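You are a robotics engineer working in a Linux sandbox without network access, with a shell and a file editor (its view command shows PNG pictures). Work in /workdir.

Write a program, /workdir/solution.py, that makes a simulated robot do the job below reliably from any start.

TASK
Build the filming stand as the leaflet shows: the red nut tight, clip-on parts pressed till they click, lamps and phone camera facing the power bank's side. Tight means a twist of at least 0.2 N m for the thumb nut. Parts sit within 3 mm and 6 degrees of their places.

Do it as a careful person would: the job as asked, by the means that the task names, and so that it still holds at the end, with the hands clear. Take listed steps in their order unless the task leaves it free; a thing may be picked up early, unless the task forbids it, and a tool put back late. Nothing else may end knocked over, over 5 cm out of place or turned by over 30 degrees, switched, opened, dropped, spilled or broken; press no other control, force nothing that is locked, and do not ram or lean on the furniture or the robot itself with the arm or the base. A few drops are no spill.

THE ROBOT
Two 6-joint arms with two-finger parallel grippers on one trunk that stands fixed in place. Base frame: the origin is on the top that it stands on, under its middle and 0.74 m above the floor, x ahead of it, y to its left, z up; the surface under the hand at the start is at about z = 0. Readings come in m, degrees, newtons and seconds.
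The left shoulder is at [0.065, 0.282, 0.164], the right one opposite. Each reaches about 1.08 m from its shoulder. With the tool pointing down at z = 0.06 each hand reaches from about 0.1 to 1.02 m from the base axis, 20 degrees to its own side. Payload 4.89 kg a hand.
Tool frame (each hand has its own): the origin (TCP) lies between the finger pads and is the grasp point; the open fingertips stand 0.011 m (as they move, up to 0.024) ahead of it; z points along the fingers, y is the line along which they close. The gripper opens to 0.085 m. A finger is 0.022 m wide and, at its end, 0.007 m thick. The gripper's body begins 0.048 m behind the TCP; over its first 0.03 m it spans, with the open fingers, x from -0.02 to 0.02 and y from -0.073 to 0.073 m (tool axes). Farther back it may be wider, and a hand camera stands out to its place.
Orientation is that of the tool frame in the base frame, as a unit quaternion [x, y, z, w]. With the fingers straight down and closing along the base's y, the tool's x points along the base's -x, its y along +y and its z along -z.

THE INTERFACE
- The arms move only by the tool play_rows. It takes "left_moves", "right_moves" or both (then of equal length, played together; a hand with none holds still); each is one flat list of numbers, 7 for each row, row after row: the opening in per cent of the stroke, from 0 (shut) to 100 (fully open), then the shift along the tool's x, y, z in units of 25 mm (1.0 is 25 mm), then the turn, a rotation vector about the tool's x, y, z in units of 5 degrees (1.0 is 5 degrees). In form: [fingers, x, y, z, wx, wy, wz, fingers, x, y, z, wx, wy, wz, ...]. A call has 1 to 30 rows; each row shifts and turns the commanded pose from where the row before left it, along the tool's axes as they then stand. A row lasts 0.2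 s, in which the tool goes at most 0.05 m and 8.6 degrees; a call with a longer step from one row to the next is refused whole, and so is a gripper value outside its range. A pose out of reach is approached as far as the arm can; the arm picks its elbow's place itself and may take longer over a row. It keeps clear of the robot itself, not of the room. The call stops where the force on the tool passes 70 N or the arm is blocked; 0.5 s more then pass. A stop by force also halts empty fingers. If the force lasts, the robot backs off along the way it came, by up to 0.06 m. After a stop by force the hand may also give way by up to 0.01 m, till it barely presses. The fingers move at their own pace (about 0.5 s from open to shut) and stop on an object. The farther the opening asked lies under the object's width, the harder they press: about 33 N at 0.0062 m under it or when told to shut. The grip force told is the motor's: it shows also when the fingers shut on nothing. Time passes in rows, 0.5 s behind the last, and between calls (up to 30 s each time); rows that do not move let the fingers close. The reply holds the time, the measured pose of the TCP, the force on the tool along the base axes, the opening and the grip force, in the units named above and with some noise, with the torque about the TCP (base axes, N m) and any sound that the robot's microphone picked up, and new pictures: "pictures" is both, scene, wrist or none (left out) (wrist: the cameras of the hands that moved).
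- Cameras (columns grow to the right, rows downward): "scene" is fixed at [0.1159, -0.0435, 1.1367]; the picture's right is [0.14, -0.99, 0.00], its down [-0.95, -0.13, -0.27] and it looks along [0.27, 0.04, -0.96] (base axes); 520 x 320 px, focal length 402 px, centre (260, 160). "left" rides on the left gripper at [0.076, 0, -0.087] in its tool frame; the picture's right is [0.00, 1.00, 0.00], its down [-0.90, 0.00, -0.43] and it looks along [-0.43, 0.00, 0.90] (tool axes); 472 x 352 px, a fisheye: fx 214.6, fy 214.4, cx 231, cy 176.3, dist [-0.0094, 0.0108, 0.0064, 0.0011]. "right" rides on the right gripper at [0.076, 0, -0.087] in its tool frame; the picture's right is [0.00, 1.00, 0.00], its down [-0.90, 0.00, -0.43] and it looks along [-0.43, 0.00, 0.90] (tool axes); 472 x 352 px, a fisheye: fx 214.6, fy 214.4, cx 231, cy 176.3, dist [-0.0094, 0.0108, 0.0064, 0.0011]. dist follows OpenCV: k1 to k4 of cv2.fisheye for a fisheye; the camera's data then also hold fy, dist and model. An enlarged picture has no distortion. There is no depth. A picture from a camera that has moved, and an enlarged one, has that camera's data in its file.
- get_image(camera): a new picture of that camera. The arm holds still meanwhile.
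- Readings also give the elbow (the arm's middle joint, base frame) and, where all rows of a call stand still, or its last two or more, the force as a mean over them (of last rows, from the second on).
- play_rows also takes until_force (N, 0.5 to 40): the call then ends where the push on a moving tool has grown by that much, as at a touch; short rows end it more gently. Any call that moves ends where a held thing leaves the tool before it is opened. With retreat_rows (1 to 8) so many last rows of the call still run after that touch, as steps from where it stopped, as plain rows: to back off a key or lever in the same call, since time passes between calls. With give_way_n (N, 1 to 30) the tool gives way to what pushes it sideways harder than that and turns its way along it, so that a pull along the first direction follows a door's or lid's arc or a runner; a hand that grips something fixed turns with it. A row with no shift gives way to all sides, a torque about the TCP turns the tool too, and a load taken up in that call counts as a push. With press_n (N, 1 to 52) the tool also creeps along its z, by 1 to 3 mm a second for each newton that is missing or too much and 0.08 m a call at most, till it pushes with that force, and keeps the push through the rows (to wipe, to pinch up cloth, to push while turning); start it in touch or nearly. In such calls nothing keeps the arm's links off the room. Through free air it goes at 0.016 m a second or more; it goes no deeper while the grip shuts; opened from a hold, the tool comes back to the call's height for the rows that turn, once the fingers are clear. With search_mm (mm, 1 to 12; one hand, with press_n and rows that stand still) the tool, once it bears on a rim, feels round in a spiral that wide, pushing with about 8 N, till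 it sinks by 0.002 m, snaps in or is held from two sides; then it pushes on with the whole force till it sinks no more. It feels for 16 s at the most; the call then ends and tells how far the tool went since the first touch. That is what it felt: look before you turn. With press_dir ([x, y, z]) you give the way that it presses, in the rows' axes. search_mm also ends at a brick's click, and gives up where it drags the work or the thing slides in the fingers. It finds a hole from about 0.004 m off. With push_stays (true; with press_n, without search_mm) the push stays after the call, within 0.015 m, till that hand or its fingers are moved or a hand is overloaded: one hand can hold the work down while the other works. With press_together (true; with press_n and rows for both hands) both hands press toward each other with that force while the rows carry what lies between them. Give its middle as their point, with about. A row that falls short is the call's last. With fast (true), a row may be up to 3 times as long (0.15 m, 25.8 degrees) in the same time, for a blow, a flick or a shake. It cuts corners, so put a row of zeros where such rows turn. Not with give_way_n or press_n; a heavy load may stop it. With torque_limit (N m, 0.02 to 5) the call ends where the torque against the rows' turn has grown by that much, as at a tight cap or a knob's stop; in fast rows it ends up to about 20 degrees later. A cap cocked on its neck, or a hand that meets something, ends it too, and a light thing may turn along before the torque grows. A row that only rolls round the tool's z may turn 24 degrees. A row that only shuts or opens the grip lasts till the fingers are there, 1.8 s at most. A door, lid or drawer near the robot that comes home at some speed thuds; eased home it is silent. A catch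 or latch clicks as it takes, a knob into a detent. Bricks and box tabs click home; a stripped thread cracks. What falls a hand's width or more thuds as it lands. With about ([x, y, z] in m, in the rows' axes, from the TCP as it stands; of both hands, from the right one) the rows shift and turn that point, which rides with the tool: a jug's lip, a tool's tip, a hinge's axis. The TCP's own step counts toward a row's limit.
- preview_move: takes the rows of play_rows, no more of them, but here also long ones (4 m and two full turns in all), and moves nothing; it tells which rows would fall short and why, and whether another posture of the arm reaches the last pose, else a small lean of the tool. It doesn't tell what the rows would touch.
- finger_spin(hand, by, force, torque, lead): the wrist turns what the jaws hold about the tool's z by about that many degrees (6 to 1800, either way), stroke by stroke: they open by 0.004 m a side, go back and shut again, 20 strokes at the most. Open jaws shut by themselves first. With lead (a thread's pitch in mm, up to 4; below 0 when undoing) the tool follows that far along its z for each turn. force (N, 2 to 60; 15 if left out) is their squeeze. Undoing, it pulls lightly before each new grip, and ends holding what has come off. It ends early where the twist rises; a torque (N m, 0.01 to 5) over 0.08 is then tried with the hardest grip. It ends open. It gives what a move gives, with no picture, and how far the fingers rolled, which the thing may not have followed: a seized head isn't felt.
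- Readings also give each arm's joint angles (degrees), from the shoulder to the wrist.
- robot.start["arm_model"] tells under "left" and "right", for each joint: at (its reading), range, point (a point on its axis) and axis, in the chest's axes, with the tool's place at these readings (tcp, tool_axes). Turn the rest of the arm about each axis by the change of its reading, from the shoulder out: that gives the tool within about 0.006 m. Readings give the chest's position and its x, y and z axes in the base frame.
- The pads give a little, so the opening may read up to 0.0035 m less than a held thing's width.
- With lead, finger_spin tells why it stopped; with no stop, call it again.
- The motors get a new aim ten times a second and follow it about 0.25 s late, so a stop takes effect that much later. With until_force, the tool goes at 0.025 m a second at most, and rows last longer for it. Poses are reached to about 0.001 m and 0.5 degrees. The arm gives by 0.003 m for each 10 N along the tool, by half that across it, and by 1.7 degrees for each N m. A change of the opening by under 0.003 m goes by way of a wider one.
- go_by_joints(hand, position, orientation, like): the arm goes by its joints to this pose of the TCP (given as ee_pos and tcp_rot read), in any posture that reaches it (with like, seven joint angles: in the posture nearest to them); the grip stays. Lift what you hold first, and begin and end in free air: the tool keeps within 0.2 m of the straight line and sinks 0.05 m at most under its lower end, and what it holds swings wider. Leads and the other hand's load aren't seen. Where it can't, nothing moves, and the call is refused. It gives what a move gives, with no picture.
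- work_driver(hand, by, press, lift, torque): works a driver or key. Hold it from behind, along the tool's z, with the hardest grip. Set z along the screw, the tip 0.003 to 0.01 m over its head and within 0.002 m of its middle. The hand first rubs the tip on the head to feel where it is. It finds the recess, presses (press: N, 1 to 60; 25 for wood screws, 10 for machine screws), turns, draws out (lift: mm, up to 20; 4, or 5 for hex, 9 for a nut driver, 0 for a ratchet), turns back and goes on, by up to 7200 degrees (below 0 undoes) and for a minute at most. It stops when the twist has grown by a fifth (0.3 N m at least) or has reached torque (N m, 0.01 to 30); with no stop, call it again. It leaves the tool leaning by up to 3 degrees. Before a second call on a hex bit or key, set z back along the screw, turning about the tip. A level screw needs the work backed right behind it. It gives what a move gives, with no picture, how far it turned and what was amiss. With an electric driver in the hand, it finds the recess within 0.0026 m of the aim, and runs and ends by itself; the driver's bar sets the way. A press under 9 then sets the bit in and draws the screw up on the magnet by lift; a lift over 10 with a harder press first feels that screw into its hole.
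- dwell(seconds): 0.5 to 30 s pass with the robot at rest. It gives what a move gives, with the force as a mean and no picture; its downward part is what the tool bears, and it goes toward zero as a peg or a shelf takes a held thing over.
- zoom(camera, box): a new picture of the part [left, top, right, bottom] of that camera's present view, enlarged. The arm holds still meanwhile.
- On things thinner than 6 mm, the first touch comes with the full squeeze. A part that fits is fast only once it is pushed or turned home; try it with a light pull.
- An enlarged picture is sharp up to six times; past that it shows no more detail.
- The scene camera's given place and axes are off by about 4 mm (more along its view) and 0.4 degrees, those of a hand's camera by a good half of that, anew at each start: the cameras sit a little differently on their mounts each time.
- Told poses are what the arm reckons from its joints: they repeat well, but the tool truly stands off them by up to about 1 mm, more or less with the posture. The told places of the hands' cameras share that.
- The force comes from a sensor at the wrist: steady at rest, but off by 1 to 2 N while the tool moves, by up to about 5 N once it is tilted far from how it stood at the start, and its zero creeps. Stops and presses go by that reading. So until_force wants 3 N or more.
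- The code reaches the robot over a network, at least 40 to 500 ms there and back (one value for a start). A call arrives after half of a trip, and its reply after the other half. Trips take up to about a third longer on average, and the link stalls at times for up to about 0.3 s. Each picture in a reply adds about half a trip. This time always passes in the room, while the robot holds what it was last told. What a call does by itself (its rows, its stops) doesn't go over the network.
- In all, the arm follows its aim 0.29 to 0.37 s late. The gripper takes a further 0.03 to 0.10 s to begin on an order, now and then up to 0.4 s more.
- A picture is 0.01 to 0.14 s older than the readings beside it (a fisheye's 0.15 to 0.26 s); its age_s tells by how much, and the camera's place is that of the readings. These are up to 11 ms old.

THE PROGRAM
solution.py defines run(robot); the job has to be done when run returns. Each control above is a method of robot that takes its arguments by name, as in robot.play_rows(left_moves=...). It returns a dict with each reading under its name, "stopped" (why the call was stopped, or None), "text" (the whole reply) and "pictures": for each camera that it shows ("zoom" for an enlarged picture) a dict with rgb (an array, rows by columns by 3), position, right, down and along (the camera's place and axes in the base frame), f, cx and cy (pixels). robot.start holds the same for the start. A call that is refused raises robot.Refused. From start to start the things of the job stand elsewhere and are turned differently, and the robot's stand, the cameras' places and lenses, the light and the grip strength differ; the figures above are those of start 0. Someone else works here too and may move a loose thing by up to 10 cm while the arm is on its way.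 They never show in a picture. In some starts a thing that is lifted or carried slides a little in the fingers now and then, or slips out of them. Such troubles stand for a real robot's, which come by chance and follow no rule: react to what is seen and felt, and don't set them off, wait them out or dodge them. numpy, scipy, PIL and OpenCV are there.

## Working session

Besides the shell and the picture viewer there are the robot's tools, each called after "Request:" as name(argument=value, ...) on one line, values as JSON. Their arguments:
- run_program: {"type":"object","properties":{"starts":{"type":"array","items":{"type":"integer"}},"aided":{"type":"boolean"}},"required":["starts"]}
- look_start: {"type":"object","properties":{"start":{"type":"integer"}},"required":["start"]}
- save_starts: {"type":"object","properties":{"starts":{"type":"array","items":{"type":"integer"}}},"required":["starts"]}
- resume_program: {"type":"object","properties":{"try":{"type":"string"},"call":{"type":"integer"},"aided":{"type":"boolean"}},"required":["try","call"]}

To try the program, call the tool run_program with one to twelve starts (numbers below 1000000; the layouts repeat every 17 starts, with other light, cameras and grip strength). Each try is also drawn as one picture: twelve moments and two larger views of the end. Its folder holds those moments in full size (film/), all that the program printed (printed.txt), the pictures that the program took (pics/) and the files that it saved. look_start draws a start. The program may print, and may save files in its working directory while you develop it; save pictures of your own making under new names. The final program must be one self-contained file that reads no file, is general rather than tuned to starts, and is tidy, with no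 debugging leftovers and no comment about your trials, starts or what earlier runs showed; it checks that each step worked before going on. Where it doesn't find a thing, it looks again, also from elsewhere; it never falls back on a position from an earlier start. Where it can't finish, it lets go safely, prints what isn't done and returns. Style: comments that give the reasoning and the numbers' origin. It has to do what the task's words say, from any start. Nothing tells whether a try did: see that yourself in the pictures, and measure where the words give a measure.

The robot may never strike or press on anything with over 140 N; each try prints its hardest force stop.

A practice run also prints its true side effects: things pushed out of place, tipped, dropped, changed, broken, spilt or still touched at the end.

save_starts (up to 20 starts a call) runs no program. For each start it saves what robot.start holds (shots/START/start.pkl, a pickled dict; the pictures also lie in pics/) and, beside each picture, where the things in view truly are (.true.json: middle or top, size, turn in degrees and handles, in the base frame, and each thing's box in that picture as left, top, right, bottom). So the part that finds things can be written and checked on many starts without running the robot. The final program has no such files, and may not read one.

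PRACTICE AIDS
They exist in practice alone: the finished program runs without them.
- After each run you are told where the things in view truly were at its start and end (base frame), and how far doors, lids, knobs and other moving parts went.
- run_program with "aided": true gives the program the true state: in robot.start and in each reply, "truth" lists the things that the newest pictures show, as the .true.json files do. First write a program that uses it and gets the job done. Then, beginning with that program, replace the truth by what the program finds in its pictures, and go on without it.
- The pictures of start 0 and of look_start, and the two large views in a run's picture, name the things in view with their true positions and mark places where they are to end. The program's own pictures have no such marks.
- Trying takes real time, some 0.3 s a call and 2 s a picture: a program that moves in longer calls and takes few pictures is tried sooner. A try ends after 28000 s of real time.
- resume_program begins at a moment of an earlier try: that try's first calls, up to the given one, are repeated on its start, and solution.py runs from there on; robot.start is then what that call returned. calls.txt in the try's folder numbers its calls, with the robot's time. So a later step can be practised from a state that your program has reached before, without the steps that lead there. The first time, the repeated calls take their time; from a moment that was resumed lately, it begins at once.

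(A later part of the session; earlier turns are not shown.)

```bash
cd /workdir; grep -v ' preview ' runs/031_start103/log.txt | awk '/DROP blue/{f=1} f' | cut -c1-230 | head -70
```

```text
DROP blue filter from [0.317, 0.172, 0.237] 13/17
   #780 t1494 l  p[317.3, 172.1, 281.0] F[0.5, -0.4, -0.7] M[0.06, 0.11, 0.01] w14.8  ['thud']
!! Trying again: the blue filter slipped out of the fingers.
   truth blue filter [([0.277, 0.185, 0.002], -107.0, 'tilt', 90, [0.0, 0.003])] noted [0.317, 0.172, 0.237]
  spot blue filter [[0.13, 0.13], [2.45, 0.86]] 3v True [0.278, 0.185, 0.002] yaw 73 lean 90 truth [([0.277, 0.185, 0.002], -107.0, 'tilt', 90, [0.0, 0.003])]
  spot blue filter [[0.08, 0.08], [2.52, 0.81]] 6v True [0.277, 0.184, 0.002] yaw 73 lean 90 truth [([0.277, 0.185, 0.002], -107.0, 'tilt', 90, [0.0, 0.003])]
  look54 blue filter: [-0.2, 0.1, -0.5] [-0.0, -0.0, 0.0] score 0.91 sup 0.89 seen 1.00 f1286
!! Trying again: the fingers closed to 0 mm at the blue filter.
   truth blue filter [([0.277, 0.182, 0.002], -106.0, 'tilt', 90, [0.0, 0.003])] noted [0.277, 0.184, 0.002]
  spot blue filter [[0.12, 0.14], [2.2, 0.89]] 3v True [0.278, 0.182, 0.002] yaw 74 lean 90 truth [([0.277, 0.182, 0.002], -106.0, 'tilt', 90, [0.0, 0.003])]
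  spot blue filter [[0.05, 0.05], [2.32, 0.81]] 6v True [0.277, 0.182, 0.002] yaw -106 lean 90 truth [([0.277, 0.182, 0.002], -106.0, 'tilt', 90, [0.0, 0.003])]
  look55 blue filter: [-0.0, 0.2, 0.2] [0.0, -0.0, 0.0] score 0.91 sup 0.88 seen 1.00 f1286
!! Trying again: the fingers closed to 0 mm at the blue filter.
   truth blue filter [([0.278, 0.184, 0.002], -106.0, 'tilt', 90, [0.0, 0.003])] noted [0.277, 0.182, 0.002]
  spot blue filter [[0.11, 0.12], [2.21, 0.88]] 3v True [0.279, 0.184, 0.002] yaw 74 lean 90 truth [([0.278, 0.184, 0.002], -106.0, 'tilt', 90, [0.0, 0.003])]
  spot blue filter [[0.06, 0.06], [2.3, 0.77]] 6v True [0.278, 0.184, 0.002] yaw 74 lean 90 truth [([0.278, 0.184, 0.002], -106.0, 'tilt', 90, [0.0, 0.003])]
  look56 blue filter: [-0.1, -0.1, 0.3] [-0.0, 0.0, 0.0] score 0.92 sup 0.91 seen 1.00 f1286
!! Trying again: the fingers closed to 0 mm at the blue filter.
   truth blue filter [([0.28, 0.193, 0.002], -106.0, 'tilt', 90, [0.0, 0.003])] noted [0.278, 0.184, 0.002]
  spot blue filter [[0.11, 0.11], [2.36, 0.89]] 3v True [0.281, 0.192, 0.002] yaw 73 lean 90 truth [([0.28, 0.193, 0.002], -106.0, 'tilt', 90, [0.0, 0.003])]
  spot blue filter [[0.06, 0.05], [2.58, 0.84]] 6v True [0.28, 0.193, 0.002] yaw -106 lean 90 truth [([0.28, 0.193, 0.002], -106.0, 'tilt', 90, [0.0, 0.003])]
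  look57 blue filter: [0.1, -0.2, -0.2] [0.0, -0.0, -0.0] score 0.87 sup 0.82 seen 1.00 f1284
!! Trying again: the fingers closed to 0 mm at the blue filter.
   truth blue filter [([0.28, 0.192, 0.002], -106.0, 'tilt', 90, [0.0, 0.003])] noted [0.28, 0.193, 0.002]
  spot blue filter [[0.14, 0.13], [2.44, 0.9]] 3v True [0.281, 0.191, 0.002] yaw 74 lean 90 truth [([0.28, 0.192, 0.002], -106.0, 'tilt', 90, [0.0, 0.003])]
  spot blue filter [[0.08, 0.08], [2.57, 0.82]] 6v True [0.28, 0.192, 0.002] yaw 74 lean 90 truth [([0.28, 0.192, 0.002], -106.0, 'tilt', 90, [0.0, 0.003])]
  look58 blue filter: [-0.1, -0.2, 0.3] [0.0, 0.0, -0.0] score 0.90 sup 0.88 seen 1.00 f1284
!! Trying again: the fingers closed to 0 mm at the blue filter.
   truth blue filter [([0.28, 0.192, 0.002], -107.0, 'tilt', 90, [0.0, 0.003])] noted [0.28, 0.192, 0.002]
  spot blue filter [[0.14, 0.14], [2.41, 0.89]] 3v True [0.281, 0.191, 0.002] yaw 73 lean 90 truth [([0.28, 0.192, 0.002], -107.0, 'tilt', 90, [0.0, 0.003])]
  spot blue filter [[0.07, 0.07], [2.51, 0.79]] 6v True [0.28, 0.191, 0.002] yaw 73 lean 90 truth [([0.28, 0.192, 0.002], -107.0, 'tilt', 90, [0.0, 0.003])]
  look59 blue filter: [0.3, -0.2, -0.0] [0.0, -0.0, -0.0] score 0.90 sup 0.86 seen 1.00 f1270
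!! Trying again: the fingers closed to 0 mm at the blue filter.
   truth blue filter [([0.28, 0.191, 0.002], -107.0, 'tilt', 90, [0.0, 0.003])] noted [0.28, 0.192, 0.002]
  spot blue filter [[0.14, 0.14], [2.4, 0.89]] 3v True [0.281, 0.191, 0.002] yaw 73 lean 90 truth [([0.28, 0.191, 0.002], -107.0, 'tilt', 90, [0.0, 0.003])]
  spot blue filter [[0.08, 0.08], [2.47, 0.78]] 6v True [0.281, 0.191, 0.002] yaw 73 lean 90 truth [([0.28, 0.191, 0.002], -107.0, 'tilt', 90, [0.0, 0.003])]
  look60 blue filter: [0.1, 0.2, -0.5] [0.0, 0.0, 0.0] score 0.91 sup 0.90 seen 1.00 f1268
!! Trying again: the fingers closed to 0 mm at the blue filter.
   truth blue filter [([0.279, 0.182, 0.002], -107.0, 'tilt', 90, [0.0, 0.003])] noted [0.281, 0.191, 0.002]
  spot blue filter [[0.13, 0.16], [2.33, 0.88]] 3v True [0.279, 0.182, 0.002] yaw 73 lean 90 truth [([0.279, 0.182, 0.002], -107.0, 'tilt', 90, [0.0, 0.003])]
  spot blue filter [[0.06, 0.06], [2.42, 0.82]] 6v True [0.279, 0.182, 0.002] yaw 73 lean 90 truth [([0.279, 0.182, 0.002], -107.0, 'tilt', 90, [0.0, 0.003])]
  look61 blue filter: [-0.0, 0.2, -0.4] [-0.0, 0.0, 0.0] score 0.90 sup 0.88 seen 1.00 f1284
!! Trying again: the fingers closed to 0 mm at the blue filter.
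   truth blue filter [([0.278, 0.18, 0.002], -107.0, 'tilt', 90, [0.0, 0.003])] noted [0.278, 0.182, 0.002]
  spot blue filter [[0.11, 0.13], [2.17, 0.89]] 3v True [0.279, 0.179, 0.002] yaw 73 lean 90 truth [([0.278, 0.18, 0.002], -107.0, 'tilt', 90, [0.0, 0.003])]
  spot blue filter [[0.05, 0.05], [2.3, 0.82]] 6v True [0.278, 0.179, 0.002] yaw 73 lean 90 truth [([0.278, 0.18, 0.002], -107.0, 'tilt', 90, [0.0, 0.003])]
  look62 blue filter: [0.2, 0.2, 0.1] [0.0, 0.1, 0.0] score 0.89 sup 0.86 seen 1.00 f1270
!! Trying again: the fingers closed to 0 mm at the blue filter.
   truth blue filter [([0.28, 0.182, 0.002], -107.0, 'tilt', 90, [0.0, 0.003])] noted [0.278, 0.18, 0.002]
  spot blue filter [[0.12, 0.13], [2.22, 0.89]] 3v True [0.28, 0.182, 0.002] yaw 73 lean 90 truth [([0.28, 0.182, 0.002], -107.0, 'tilt', 90, [0.0, 0.003])]
  spot blue filter [[0.06, 0.06], [2.39, 0.82]] 6v True [0.28, 0.182, 0.002] yaw 73 lean 90 truth [([0.28, 0.182, 0.002], -107.0, 'tilt', 90, [0.0, 0.003])]
  look63 blue filter: [0.1, -0.1, 0.3] [0.0, -0.1, 0.0] score 0.91 sup 0.89 seen 1.00 f1284
!! Trying again: the fingers closed to 1 mm at the blue filter.
   truth blue filter [([0.28, 0.18, 0.002], -107.0, 'tilt', 90, [0.0, 0.003])] noted [0.279, 0.182, 0.003]
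FAILED blue filter 12 tries at the blue filter failed
== orange filter call 1195 3017s clicks 6
  look64 orange filter: [-0.3, -1.1, -0.0] [0.0, 0.0, -1.2] score 0.86 sup 0.70 seen 0.62 f1248
  picked orange filter left tilt 0/0 firm #1208 w2.9 F[0.3, -0.3, -0.8]
  look65 bar+: [-0.2, 0.1, -0.9] [-0.1, -0.1, -0.0] score 0.81 sup 0.80 seen 0.47 f1286
  look66 right lamp: [0.0, -0.0, -0.0] [0.0, -0.0, 0.1] score 0.82 sup 0.80 seen 0.60 f1286
  inserted: left -0.6 off [0.2, -0.1, -0.5] [-0.2, 0.0, -0.0]
  look67 bar+: [0.4, -0.5, -0.0] [0.1, -0.1, 0.2] score 0.87 sup 0.85 seen 0.27 f1232
  look68 orange filter: [-0.2, 0.1, -0.3] [0.0, -0.1, 0.1] score 0.80 sup 0.88 seen 0.58 f1232
== phone call 1257 3138s clicks 6
  look69 phone: [-0.8, -1.1, 0.0] [0.0, 0.0, 0.4] score 0.86 sup 0.34 seen 0.67 f563
!! Trying again: the phone is no longer where it was.
   truth blue filter [([0.28, 0.18, 0.002], -107.0, 'tilt', 90, [0.0, 0.003])] noted [0.279, 0.182, 0.003]
   truth phone [([0.426, 0.343, 0.043], -86.0, 'tilt', 0, [0.01, 0.076])] noted [0.428, 0.341, 0.043]
  spot phone [[0.61, 0.53], [0.72, 0.49]] 3v True [0.431, 0.343, 0.044] yaw -86 lean 7 truth [([0.426, 0.343, 0.043], -86.0, 'tilt', 0, [0.01, 0.076])]
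  spot phone [[0.72, 0.52], [0.71, 0.52]] 6v True [0.426, 0.343, 0.043] yaw -86 lean 0 truth [([0.426, 0.343, 0.043], -86.0, 'tilt', 0, [0.01, 0.076])]
```

```bash
cd /workdir; grep -v ' preview ' runs/031_start106/log.txt | awk '/DROP phone/{f=1} f' | cut -c1-210 | head -150 | head -c 14000
```

```text
DROP phone from [0.44, 0.232, 0.273] 15/26
   #1547 t2610 l  p[439.8, 232.0, 300.8] F[0.4, 1.0, -0.2] M[-0.11, 0.05, -0.02] w20.0  ['thud']
!! Trying again: the phone slipped out of the fingers.
   truth phone [([0.494, 0.183, 0.01], -109.0, 'tilt', 102, [0.0, 0.021])] noted [0.44, 0.232, 0.273]
  spot phone [[0.12, 0.11], [1.5, 0.6]] 3v True [0.495, 0.183, 0.009] yaw -109 lean 102 truth [([0.494, 0.183, 0.01], -109.0, 'tilt', 102, [0.0, 0.021])]
  spot phone [[0.09, 0.08], [1.75, 0.63]] 6v True [0.495, 0.183, 0.009] yaw -109 lean 102 truth [([0.494, 0.183, 0.01], -109.0, 'tilt', 102, [0.0, 0.021])]
  press column 1576
  look92 phone: [0.2, 1.0, 0.1] [0.7, 0.3, 1.6] score 0.82 sup 0.77 seen 1.00 f621
!! Trying again: the fingers closed to 0 mm at the phone.
   truth phone [([0.489, 0.19, 0.01], -122.0, 'tilt', 102, [0.0, 0.021])] noted [0.494, 0.183, 0.009]
  spot phone [[0.07, 0.07], [1.41, 0.53]] 3v True [0.489, 0.19, 0.008] yaw -122 lean 102 truth [([0.489, 0.19, 0.01], -122.0, 'tilt', 102, [0.0, 0.021])]
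  spot phone [[0.06, 0.06], [1.68, 0.55]] 6v True [0.489, 0.19, 0.01] yaw -122 lean 103 truth [([0.489, 0.19, 0.01], -122.0, 'tilt', 102, [0.0, 0.021])]
  press column 1655
  look93 phone: [0.2, -0.5, -0.3] [0.4, 0.2, 0.4] score 0.86 sup 0.83 seen 1.00 f615
   new keys {'stops so far': '1, the hardest at 70 N'}
   #1698 t2912 l  p[494.7, 185.6, 36.7] F[1.7, -0.0, 17.1] M[-0.15, 0.06, 0.03] w0.0 stopped in row 1: the force on the tool passed its limit at 70 N (the readings are from after the stop) 
!! Trying again: the fingers closed to 0 mm at the phone.
   truth phone [([0.504, 0.181, 0.004], -127.0, 'tilt', 90, [0.0, 0.008])] noted [0.488, 0.189, 0.01]
  spot phone [[0.11, 0.16], [1.53, 0.54]] 3v True [0.505, 0.182, 0.002] yaw -127 lean 89 truth [([0.504, 0.181, 0.004], -127.0, 'tilt', 90, [0.0, 0.008])]
  spot phone [[0.11, 0.16], [1.8, 0.56]] 6v True [0.505, 0.182, 0.003] yaw -127 lean 90 truth [([0.504, 0.181, 0.004], -127.0, 'tilt', 90, [0.0, 0.008])]
  press column 1729
  look94 phone: [0.1, -0.6, -0.3] [-0.0, 0.1, 0.0] score 0.90 sup 0.89 seen 1.00 f591
  picked phone left tilt 90/15 pinch #1775 w66.0 F[0.9, 1.7, 0.6]
  look95 phone held: True [0.4, 0.2, -0.5] [0.0, 0.0, -0.0] score 0.92 sup 0.92 seen 0.48 fit 2/10
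  hand over... 1778
  look96 phone held: True [-0.0, -0.0, 0.4] [0.0, 0.0, 0.0] score 0.98 sup 0.97 seen 0.48 fit 2/10
  picked phone right tilt 45/72 firm #1798 w8.0 F[3.6, -2.4, -1.4]
  handed True 1803
  look97 bar+: [0.3, 0.0, 0.9] [-0.1, 0.2, -0.1] score 0.71 sup 0.68 seen 0.50 f1228
  look98 cradle: [0.2, -0.8, 0.0] [0.0, 0.0, -0.1] score 0.50 sup 0.29 seen 0.45 f1228
   #1851 t3183 r {'until_force': 3.5} p[345.2, -0.7, 227.1] F[1.4, 0.5, 0.1] M[-0.07, 0.21, -0.11] w8.0 stopped in row 16: touch 
   #1868 t3211 r {'until_force': 3.5} p[345.8, -2.9, 226.3] F[1.1, -0.1, -0.6] M[-0.06, 0.17, -0.13] w8.0 stopped in row 6: touch 
   #1897 t3258 r {'until_force': 3.5} p[346.9, -4.2, 226.5] F[1.1, -0.2, 0.4] M[-0.14, 0.25, -0.13] w8.0 stopped in row 4: touch 
   #1915 t3287 r {'until_force': 3.5} p[345.8, 0.3, 226.6] F[2.6, 1.1, -0.3] M[-0.13, 0.28, -0.14] w8.0 stopped in row 5: touch 
   #1944 t3335 r {'until_force': 3.5} p[349.6, -1.8, 226.4] F[2.0, 0.2, 1.1] M[0.01, 0.26, -0.21] w8.0 stopped in row 18: touch 
   #1958 t3358 r {'until_force': 3.5} p[345.0, -5.2, 226.2] F[2.2, 0.8, 0.7] M[-0.12, 0.24, -0.14] w8.0 stopped in row 18: touch 
   #1974 t3384 r {'until_force': 3.5} p[348.5, 1.3, 226.3] F[3.0, 0.6, -0.1] M[-0.08, 0.31, -0.23] w8.0 stopped in row 4: touch 
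   #1990 t3410 r {'until_force': 3.5} p[348.9, -3.6, 226.1] F[2.1, 0.2, -0.5] M[-0.07, 0.25, -0.17] w8.0 stopped in row 5: touch 
  inserted: left -1000.0 off [2.2, -2.0, 15.5] [0.5, 0.0, 0.1]
Traceback (most recent call last):
  File "solution.py", line 2747, in run
    _run(b.robot); log('END',b.robot.n,f'{time.time()-T0:.0f}s clicks',b.clicks()); verdict(b)
    ~~~~^^^^^^^^^
  File "solution.py", line 2558, in run
    task()
    ~~~~^^
  File "solution.py", line 2543, in build
    self.mount(self.things[name])
    ~~~~~~~~~~^^^^^^^^^^^^^^^^^^^
  File "solution.py", line 2765, in mount2
    try: _mount2(self,thing)
         ~~~~~~~^^^^^^^^^^^^
  File "solution.py", line 2680, in g
    r=f(self,*a,**k)
  File "solution.py", line 2518, in mount
    self.persist(thing, action)
    ~~~~~~~~~~~~^^^^^^^^^^^^^^^
  File "solution.py", line 2495, in persist
    if action():
       ~~~~~~^^
  File "solution.py", line 2515, in action
    self.install(arm, home)
    ~~~~~~~~~~~~^^^^^^^^^^^
  File "solution.py", line 2462, in install
    left = self.insert(arm, home[2, 3])
  File "solution.py", line 2694, in insert
    try: left=_insert(self,arm,floor); return left
              ~~~~~~~^^^^^^^^^^^^^^^^
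  File "solution.py", line 2352, in insert
    if thing.kind in THIN and self.in_slot(arm):
                              ~~~~~~~~~~~~^^^^^
  File "solution.py", line 2368, in in_slot
    arm.follow([moved(aim, way * 0.0015 * across)], settle=3)
    ~~~~~~~~~~^^^^^^^^^^^^^^^^^^^^^^^^^^^^^^^^^^^^^^^^^^^^^^^
  File "solution.py", line 879, in follow
    stopped = self.play(self.rows(path[:30]), **options)["stopped"]
              ~~~~~~~~~^^^^^^^^^^^^^^^^^^^^^^^^^^^^^^^^^
  File "solution.py", line 850, in play
    self.read(self.robot.play_rows(**moves, **options))
              ~~~~~~~~~~~~~~~~~~~~^^^^^^^^^^^^^^^^^^^^
  File "solution.py", line 2597, in call
    if time.time()-T0>LIMIT[0] or s.n>LIMIT[1]: raise TimeoutError(f'{time.time()-T0:.0f}s {s.n} calls')
                                                ^^^^^^^^^^^^^^^^^^^^^^^^^^^^^^^^^^^^^^^^^^^^^^^^^^^^^^^^
TimeoutError: 4500s 1996 calls
```

```bash
cd /workdir; grep -v ' preview ' runs/031_start106/log.txt | awk '/== nut/{f=1} /DROP phone/{f=0} f' | grep -v '^   #.*touch $' | cut -c1-170 | head -c 14000
```

```text
== nut call 238 744s clicks 1
  look17 nut: [1.9, -0.5, 0.0] [0.0, 0.0, 0.0] score 0.86 sup 0.85 seen 1.00 f1410
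  picked nut left tilt 0/0 firm #252 w26.0 F[0.3, 0.1, 0.3]
  look18 nut held: True [-0.1, 0.0, -0.0] [-0.0, 0.0, -0.0] score 0.77 sup 0.74 seen 0.73 fit 2/10
  look19 bar: [0.1, -0.1, -0.2] [-0.3, -0.0, -0.0] score 0.74 sup 0.71 seen 0.55 f1050
  inserted: left 8.3 off [0.2, 0.3, 8.3] [-0.0, -0.1, 0.0]
   #314 t559 l {'torque_limit': 0.08} p[356.9, -43.3, 163.2] F[0.5, 0.4, -0.2] M[-0.07, 0.07, -0.14] w26.8 stopped in row 7: the torque grew by the amount asked ['pop']
   #318 t564 l  p[356.9, -43.3, 163.4] F[0.4, 0.5, 0.5] M[-0.04, 0.06, 0.01] w26.8  ['snap']
   #321 t568 l  p[356.9, -43.3, 163.2] F[0.5, 0.2, 0.2] M[0.01, 0.08, -0.02] w26.8  ['pop']
   #327 t576 l {'until_force': 7} p[356.9, -43.3, 163.3] F[0.6, 0.6, 0.6] M[-0.03, 0.12, 0.01] w26.8 stopped in row 5: touch ['snap']
  twist 0.26 328
  look20 bar+: [-0.0, 0.0, 0.1] [-0.0, 0.0, -0.1] score 0.81 sup 0.78 seen 0.19 f1395
  look21 nut: [0.2, -0.1, 0.4] [0.1, 0.1, 0.0] score 0.83 sup 0.81 seen 0.78 f1395
== cradle call 332 991s clicks 1
  look22 cradle: [2.9, -1.4, 0.1] [0.0, 0.0, -0.1] score 0.94 sup 0.91 seen 0.80 f1051
  picked cradle right tilt 45/45 firm #370 w20.0 F[2.6, -0.9, -0.3]
DROP cradle from [0.184, 0.475, 0.165] 5/28
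   #376 t634 r  p[198.5, 454.3, 188.7] F[1.7, -0.4, -1.4] M[0.11, 0.27, 0.04] w32.8  ['thud']
!! Trying again: the cradle slipped out of the fingers.
   truth cradle [([0.195, 0.488, 0.01], 76.0, 'tilt', 90, [0.0, 0.02])] noted [0.184, 0.475, 0.165]
  spot cradle [[0.4, 0.32], [1.07, 0.65]] 3v True [0.195, 0.489, 0.01] yaw 76 lean 90 truth [([0.195, 0.488, 0.01], 76.0, 'tilt', 90, [0.0, 0.02])]
  spot cradle [[0.37, 0.23], [1.16, 0.62]] 6v True [0.195, 0.489, 0.01] yaw -104 lean 90 truth [([0.195, 0.488, 0.01], 76.0, 'tilt', 90, [0.0, 0.02])]
  look23 cradle: [-0.0, -0.2, 0.2] [-0.0, -0.1, 0.0] score 0.64 sup 0.56 seen 1.00 f932
  picked cradle left tilt 60/30 pinch #436 w72.0 F[1.1, 1.2, 1.3]
  look24 cradle held: True [-0.3, 0.0, -0.4] [0.0, 0.1, 0.0] score 0.57 sup 0.53 seen 0.82 fit 18/27
  look25 cradle held: True [0.0, 0.0, 0.1] [0.0, 0.0, -0.0] score 0.62 sup 0.58 seen 0.82 fit 2/11
  put down True 453
  look26 cradle: [-0.3, 0.6, 0.1] [0.0, 0.0, -0.1] score 0.72 sup 0.71 seen 0.80 f1012
  picked cradle right tilt 0/0 firm #471 w20.0 F[0.4, 0.3, 1.1]
  look27 cradle held: True [0.0, 0.0, -0.3] [0.0, 0.0, -0.0] score 0.62 sup 0.67 seen 0.85 fit 2/11
  look28 bar+: [0.3, -0.5, 0.4] [-0.1, 0.1, -0.1] score 0.82 sup 0.73 seen 0.59 f1132
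  inserted: left -0.1 off [-0.9, -0.5, 0.0] [0.0, -0.3, -0.0]
  press column 512
  press cradle 546
  look29 bar+: [-1.8, -1.8, 1.5] [0.8, 0.2, -0.0] score 0.67 sup 0.63 seen 0.95 f285
  look30 cradle: [0.9, -0.9, -0.1] [-0.1, -0.1, 0.4] score 0.64 sup 0.60 seen 0.83 f285
== microphone call 581 1493s clicks 1
  press column 581
  look31 microphone: [-0.8, -1.0, 0.1] [0.0, 0.0, 0.0] score 0.81 sup 0.77 seen 0.93 f1390
  picked microphone right tilt 0/0 firm #595 w15.6 F[0.1, 0.0, 0.5]
  look32 microphone held: True [0.1, 0.1, -1.0] [0.0, -0.0, -0.0] score 0.77 sup 0.81 seen 0.64 fit 1/10
  look33 bar+: [1.6, 1.7, -1.0] [0.7, 0.1, 0.1] score 0.73 sup 0.71 seen 0.68 f1190
   #622 t1050 r  p[321.7, -92.5, 200.5] F[1.6, 0.3, 1.1] M[-0.01, 0.05, -0.01] w15.6  ['snap']
  inserted: left 0.0 off [0.8, -0.4, 0.5] [0.1, 0.1, 0.0]
  press column 626
  press microphone 658
  look34 bar+: [0.2, -0.1, -0.2] [-0.3, -0.2, 0.0] score 0.54 sup 0.49 seen 0.34 f1385
  look35 microphone: [0.2, 0.2, 0.6] [-1.0, -0.4, 0.0] score 0.75 sup 0.71 seen 0.83 f1385
== left lamp call 694 1705s clicks 2
  press column 694
  look36 left lamp: [0.1, -1.7, 0.1] [0.0, 0.0, -0.4] score 0.91 sup 0.89 seen 0.88 f1186
  picked left lamp right tilt 0/0 firm #736 w54.0 F[-0.2, 0.0, -0.2]
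  look37 left lamp held: True [0.1, 0.1, -0.2] [-0.0, 0.0, -0.0] score 0.79 sup 0.77 seen 0.89 fit 2/10
  look38 bar+: [-0.7, 0.7, -1.0] [0.2, 0.1, 0.1] score 0.69 sup 0.60 seen 0.55 f1164
   #761 t1273 r  p[415.7, 64.0, 192.5] F[1.0, -0.9, 1.2] M[-0.03, 0.29, 0.02] w54.0  ['snap']
  inserted: left 0.0 off [-0.1, -0.7, 0.3] [0.1, 0.4, 0.1]
  press column 765
  press left lamp 796
  look39 bar+: [-0.4, -0.0, 0.7] [-1.1, 0.0, 0.2] score 0.81 sup 0.80 seen 0.31 f1094
  look40 left lamp: [0.4, 0.1, -0.0] [0.0, -0.5, -0.1] score 0.85 sup 0.82 seen 0.87 f1094
== right lamp call 833 1997s clicks 3
  press column 833
  look41 right lamp: [-1.6, -1.0, -0.0] [0.0, 0.0, 0.2] score 0.82 sup 0.74 seen 0.80 f1199
  picked right lamp left tilt 0/0 firm #881 w54.0 F[0.2, 0.4, 0.4]
  look42 right lamp held: True [-0.3, 0.0, -0.1] [0.0, 0.0, -0.0] score 0.78 sup 0.75 seen 0.89 fit 2/10
  look43 bar+: [0.5, -0.7, 0.5] [-0.3, -0.2, 0.1] score 0.61 sup 0.54 seen 0.50 f1165
   #908 t1512 l  p[276.4, -136.3, 192.8] F[0.1, 0.6, 3.6] M[-0.15, 0.05, 0.0] w54.0  ['snap']
  inserted: left 0.0 off [0.2, -0.3, -0.0] [-0.1, -0.1, -0.0]
  press column 912
  press right lamp 945
  look44 bar+: [0.0, -0.9, 0.0] [0.1, 0.1, 0.5] score 0.83 sup 0.80 seen 0.20 f1108
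  look45 right lamp: [0.3, 0.1, 0.1] [0.1, -0.3, 0.2] score 0.84 sup 0.89 seen 0.83 f1108
== windshield call 981 2274s clicks 4
  press column 981
  look46 windshield: [-0.4, -1.2, 0.0] [0.0, 0.0, 0.0] score 0.96 sup 0.95 seen 1.00 f1395
  picked windshield right tilt 0/0 firm #1028 w31.6 F[-0.2, 0.3, -0.2]
DROP windshield from [0.476, -0.147, 0.144] 7/15
   #1034 t1715 r  p[475.6, -146.8, 154.8] F[0.4, 0.1, 0.1] M[-0.01, -0.01, -0.05] w44.0  ['thud']
!! Trying again: the windshield slipped out of the fingers.
   truth windshield [([0.478, -0.151, 0.02], 13.0, 'tilt', 0, [0.0, 0.04])] noted [0.476, -0.147, 0.144]
  spot windshield [[1.32, 0.76], [1.28, 0.76]] 3v True [0.478, -0.15, 0.021] yaw 122 lean 0 truth [([0.478, -0.151, 0.02], 13.0, 'tilt', 0, [0.0, 0.04])]
  spot windshield [[1.42, 0.62], [1.41, 0.63]] 6v True [0.478, -0.151, 0.021] yaw 167 lean 0 truth [([0.478, -0.151, 0.02], 13.0, 'tilt', 0, [0.0, 0.04])]
  press column 1063
  look47 windshield: [0.0, 0.3, 0.0] [0.0, 0.0, 0.0] score 0.96 sup 0.95 seen 1.00 f1397
  picked windshield right tilt 0/0 firm #1107 w32.0 F[0.3, 0.2, 0.0]
  look48 windshield held: True [-0.2, 0.1, -0.3] [-0.0, -0.0, 0.0] score 0.91 sup 0.86 seen 0.57 fit 2/10
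  look49 bar+: [0.2, 0.5, -0.1] [-0.1, -0.1, -0.2] score 0.61 sup 0.63 seen 0.65 f1371
  look50 microphone: [-0.0, 0.2, 0.0] [0.0, 0.0, 0.0] score 0.71 sup 0.71 seen 0.64 f1371
   #1137 t1905 r  p[323.3, -93.1, 217.3] F[0.7, 0.8, 0.9] M[-0.14, -0.04, -0.03] w32.0  ['snap']
  inserted: left 0.0 off [0.1, 0.3, 0.2] [-0.1, -0.0, 0.0]
  press column 1141
  press windshield 1173
  look51 bar+: [0.1, 0.4, 0.4] [0.1, -0.0, -0.2] score 0.66 sup 0.67 seen 0.22 f1410
  look52 windshield: [0.0, -0.2, 0.1] [-0.0, 0.2, 0.0] score 0.92 sup 0.93 seen 1.00 f1410
== blue filter call 1211 2762s clicks 5
  press column 1211
  look53 blue filter: [-3.1, 0.5, -0.0] [0.0, 0.0, -0.1] score 0.88 sup 0.87 seen 0.55 f1230
  picked blue filter left tilt 0/0 firm #1256 w2.8 F[0.2, 1.0, 0.3]
  look54 bar+: [0.3, 0.7, -1.1] [0.1, -0.1, 0.0] score 0.70 sup 0.63 seen 0.42 f1286
  look55 left lamp: [0.0, 0.1, 0.0] [-0.0, -0.0, 0.2] score 0.80 sup 0.74 seen 0.59 f1286
  inserted: left -1.1 off [0.3, -0.2, -1.0] [-0.1, 0.4, 0.0]
  press column 1301
  look56 bar+: [0.0, 0.0, 0.0] [0.0, 0.0, 0.0] score 0.00 sup 0.00 seen 0.00 f643
  look57 blue filter: [0.0, 0.0, 0.0] [0.0, 0.0, 0.0] score 0.00 sup 0.00 seen 0.00 f643
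  look58 bar+: [-0.5, 0.2, -1.0] [-0.1, 0.1, 0.1] score 0.63 sup 0.54 seen 0.53 f693
  look59 blue filter: [0.2, -0.2, 0.2] [-0.2, 0.0, 0.1] score 0.79 sup 0.68 seen 0.46 f693
  look60 blue filter: [0.2, -0.2, 3.7] [-0.1, 0.0, 0.1] score 0.51 sup 0.29 seen 0.59 f693
  look61 blue filter: [0.1, -0.3, 7.6] [0.1, 0.2, 0.4] score 0.38 sup 0.06 seen 0.63 f693
  look62 blue filter: [0.1, 0.3, 11.7] [0.9, 0.3, 0.4] score 0.34 sup 0.07 seen 0.71 f693
  look63 blue filter: [0.1, -0.6, 16.5] [-0.4, 0.3, 0.4] score 0.36 sup 0.25 seen 0.68 f693
  look64 blue filter: [0.0, -0.7, 19.7] [-0.7, 0.3, 0.2] score 0.34 sup 0.18 seen 0.70 f693
  look65 blue filter: [0.2, -0.6, 24.2] [-0.5, 0.2, 0.2] score 0.32 sup 0.13 seen 0.74 f693
  look66 blue filter: [0.2, -0.2, 28.1] [-0.0, 0.2, 0.2] score 0.31 sup 0.11 seen 0.77 f693
  look67 blue filter: [0.2, -0.2, 31.5] [-0.2, 0.1, -0.1] score 0.30 sup 0.10 seen 0.81 f693
  look68 blue filter: [0.2, -0.1, 35.9] [0.1, 0.1, -0.1] score 0.30 sup 0.08 seen 0.86 f693
  look69 blue filter: [0.2, -0.1, 39.7] [0.5, 0.2, 0.2] score 0.29 sup 0.07 seen 0.89 f693
  look70 blue filter: [0.2, -0.1, 43.6] [0.4, 0.1, 0.2] score 0.29 sup 0.10 seen 0.89 f693
  look71 blue filter: [0.2, -0.1, 48.0] [0.4, 0.1, -0.0] score 0.29 sup 0.06 seen 0.90 f693
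== orange filter call 1353 3057s clicks 5
  press column 1353
  look72 orange filter: [2.4, -0.2, 0.0] [0.0, 0.0, -1.3] score 0.87 sup 0.86 seen 0.62 f1230
  picked orange filter left tilt 0/0 firm #1398 w2.8 F[0.5, 1.1, 1.1]
  look73 bar+: [-0.4, -0.2, 1.1] [0.2, -0.1, -0.0] score 0.66 sup 0.58 seen 0.43 f1290
  look74 right lamp: [0.1, 0.1, 0.0] [0.0, 0.0, 0.3] score 0.77 sup 0.77 seen 0.63 f1290
  inserted: left -0.7 off [0.6, -0.5, -0.7] [0.0, 0.0, 0.1]
  press column 1448
  look75 bar+: [0.3, -1.6, 0.2] [-0.3, -0.0, 0.7] score 0.82 sup 0.81 seen 0.16 f878
  look76 orange filter: [-0.0, 0.1, -0.0] [-0.0, -0.0, -0.1] score 0.97 sup 0.97 seen 0.03 f878
  look77 bar+: [-0.7, 0.7, -0.4] [0.2, 0.1, -0.5] score 0.54 sup 0.52 seen 0.49 f694
  look78 orange filter: [0.2, 0.5, -2.0] [-0.6, 0.1, 0.1] score 0.67 sup 0.36 seen 0.45 f694
  look79 orange filter: [-0.3, -1.1, 2.0] [0.3, 0.6, 0.3] score 0.59 sup 0.47 seen 0.63 f694
  look80 orange filter: [-0.1, 0.5, 7.4] [0.0, 0.3, 0.9] score 0.35 sup 0.13 seen 0.67 f694
  look81 orange filter: [-0.3, -0.4, 12.3] [-0.2, 0.2, 0.1] score 0.34 sup 0.15 seen 0.67 f694
  look82 orange filter: [-0.1, -0.4, 16.4] [-0.1, 0.0, 0.4] score 0.39 sup 0.29 seen 0.69 f694
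  look83 orange filter: [-0.1, -0.4, 20.4] [0.3, 0.1, 0.2] score 0.35 sup 0.19 seen 0.71 f694
  look84 orange filter: [-0.2, -0.3, 24.0] [0.6, 0.4, -0.0] score 0.34 sup 0.12 seen 0.71 f694
  look85 orange filter: [-0.3, -0.3, 27.9] [0.3, 0.5, 0.2] score 0.33 sup 0.12 seen 0.70 f694
  look86 orange filter: [-0.2, -0.4, 32.1] [0.3, 0.3, 0.1] score 0.34 sup 0.10 seen 0.68 f694
  look87 orange filter: [-0.2, -0.4, 35.8] [0.3, 0.5, 0.1] score 0.34 sup 0.09 seen 0.65 f694
  look88 orange filter: [-0.1, -0.6, 39.8] [-0.1, 0.1, 0.3] score 0.32 sup 0.09 seen 0.66 f694
  look89 orange filter: [-0.1, -0.5, 44.0] [-0.3, 0.1, 0.5] score 0.32 sup 0.08 seen 0.69 f694
  look90 orange filter: [-0.0, -0.6, 48.2] [-0.3, -0.1, 0.5] score 0.32 sup 0.14 seen 0.71 f694
== phone call 1496 3348s clicks 5
  press column 1496
  look91 phone: [2.0, -0.0, 0.1] [0.0, 0.0, -0.2] score 0.73 sup 0.71 seen 0.69 f567
  picked phone left tilt 0/0 firm #1540 w8.0 F[0.0, 1.3, 0.3]
```

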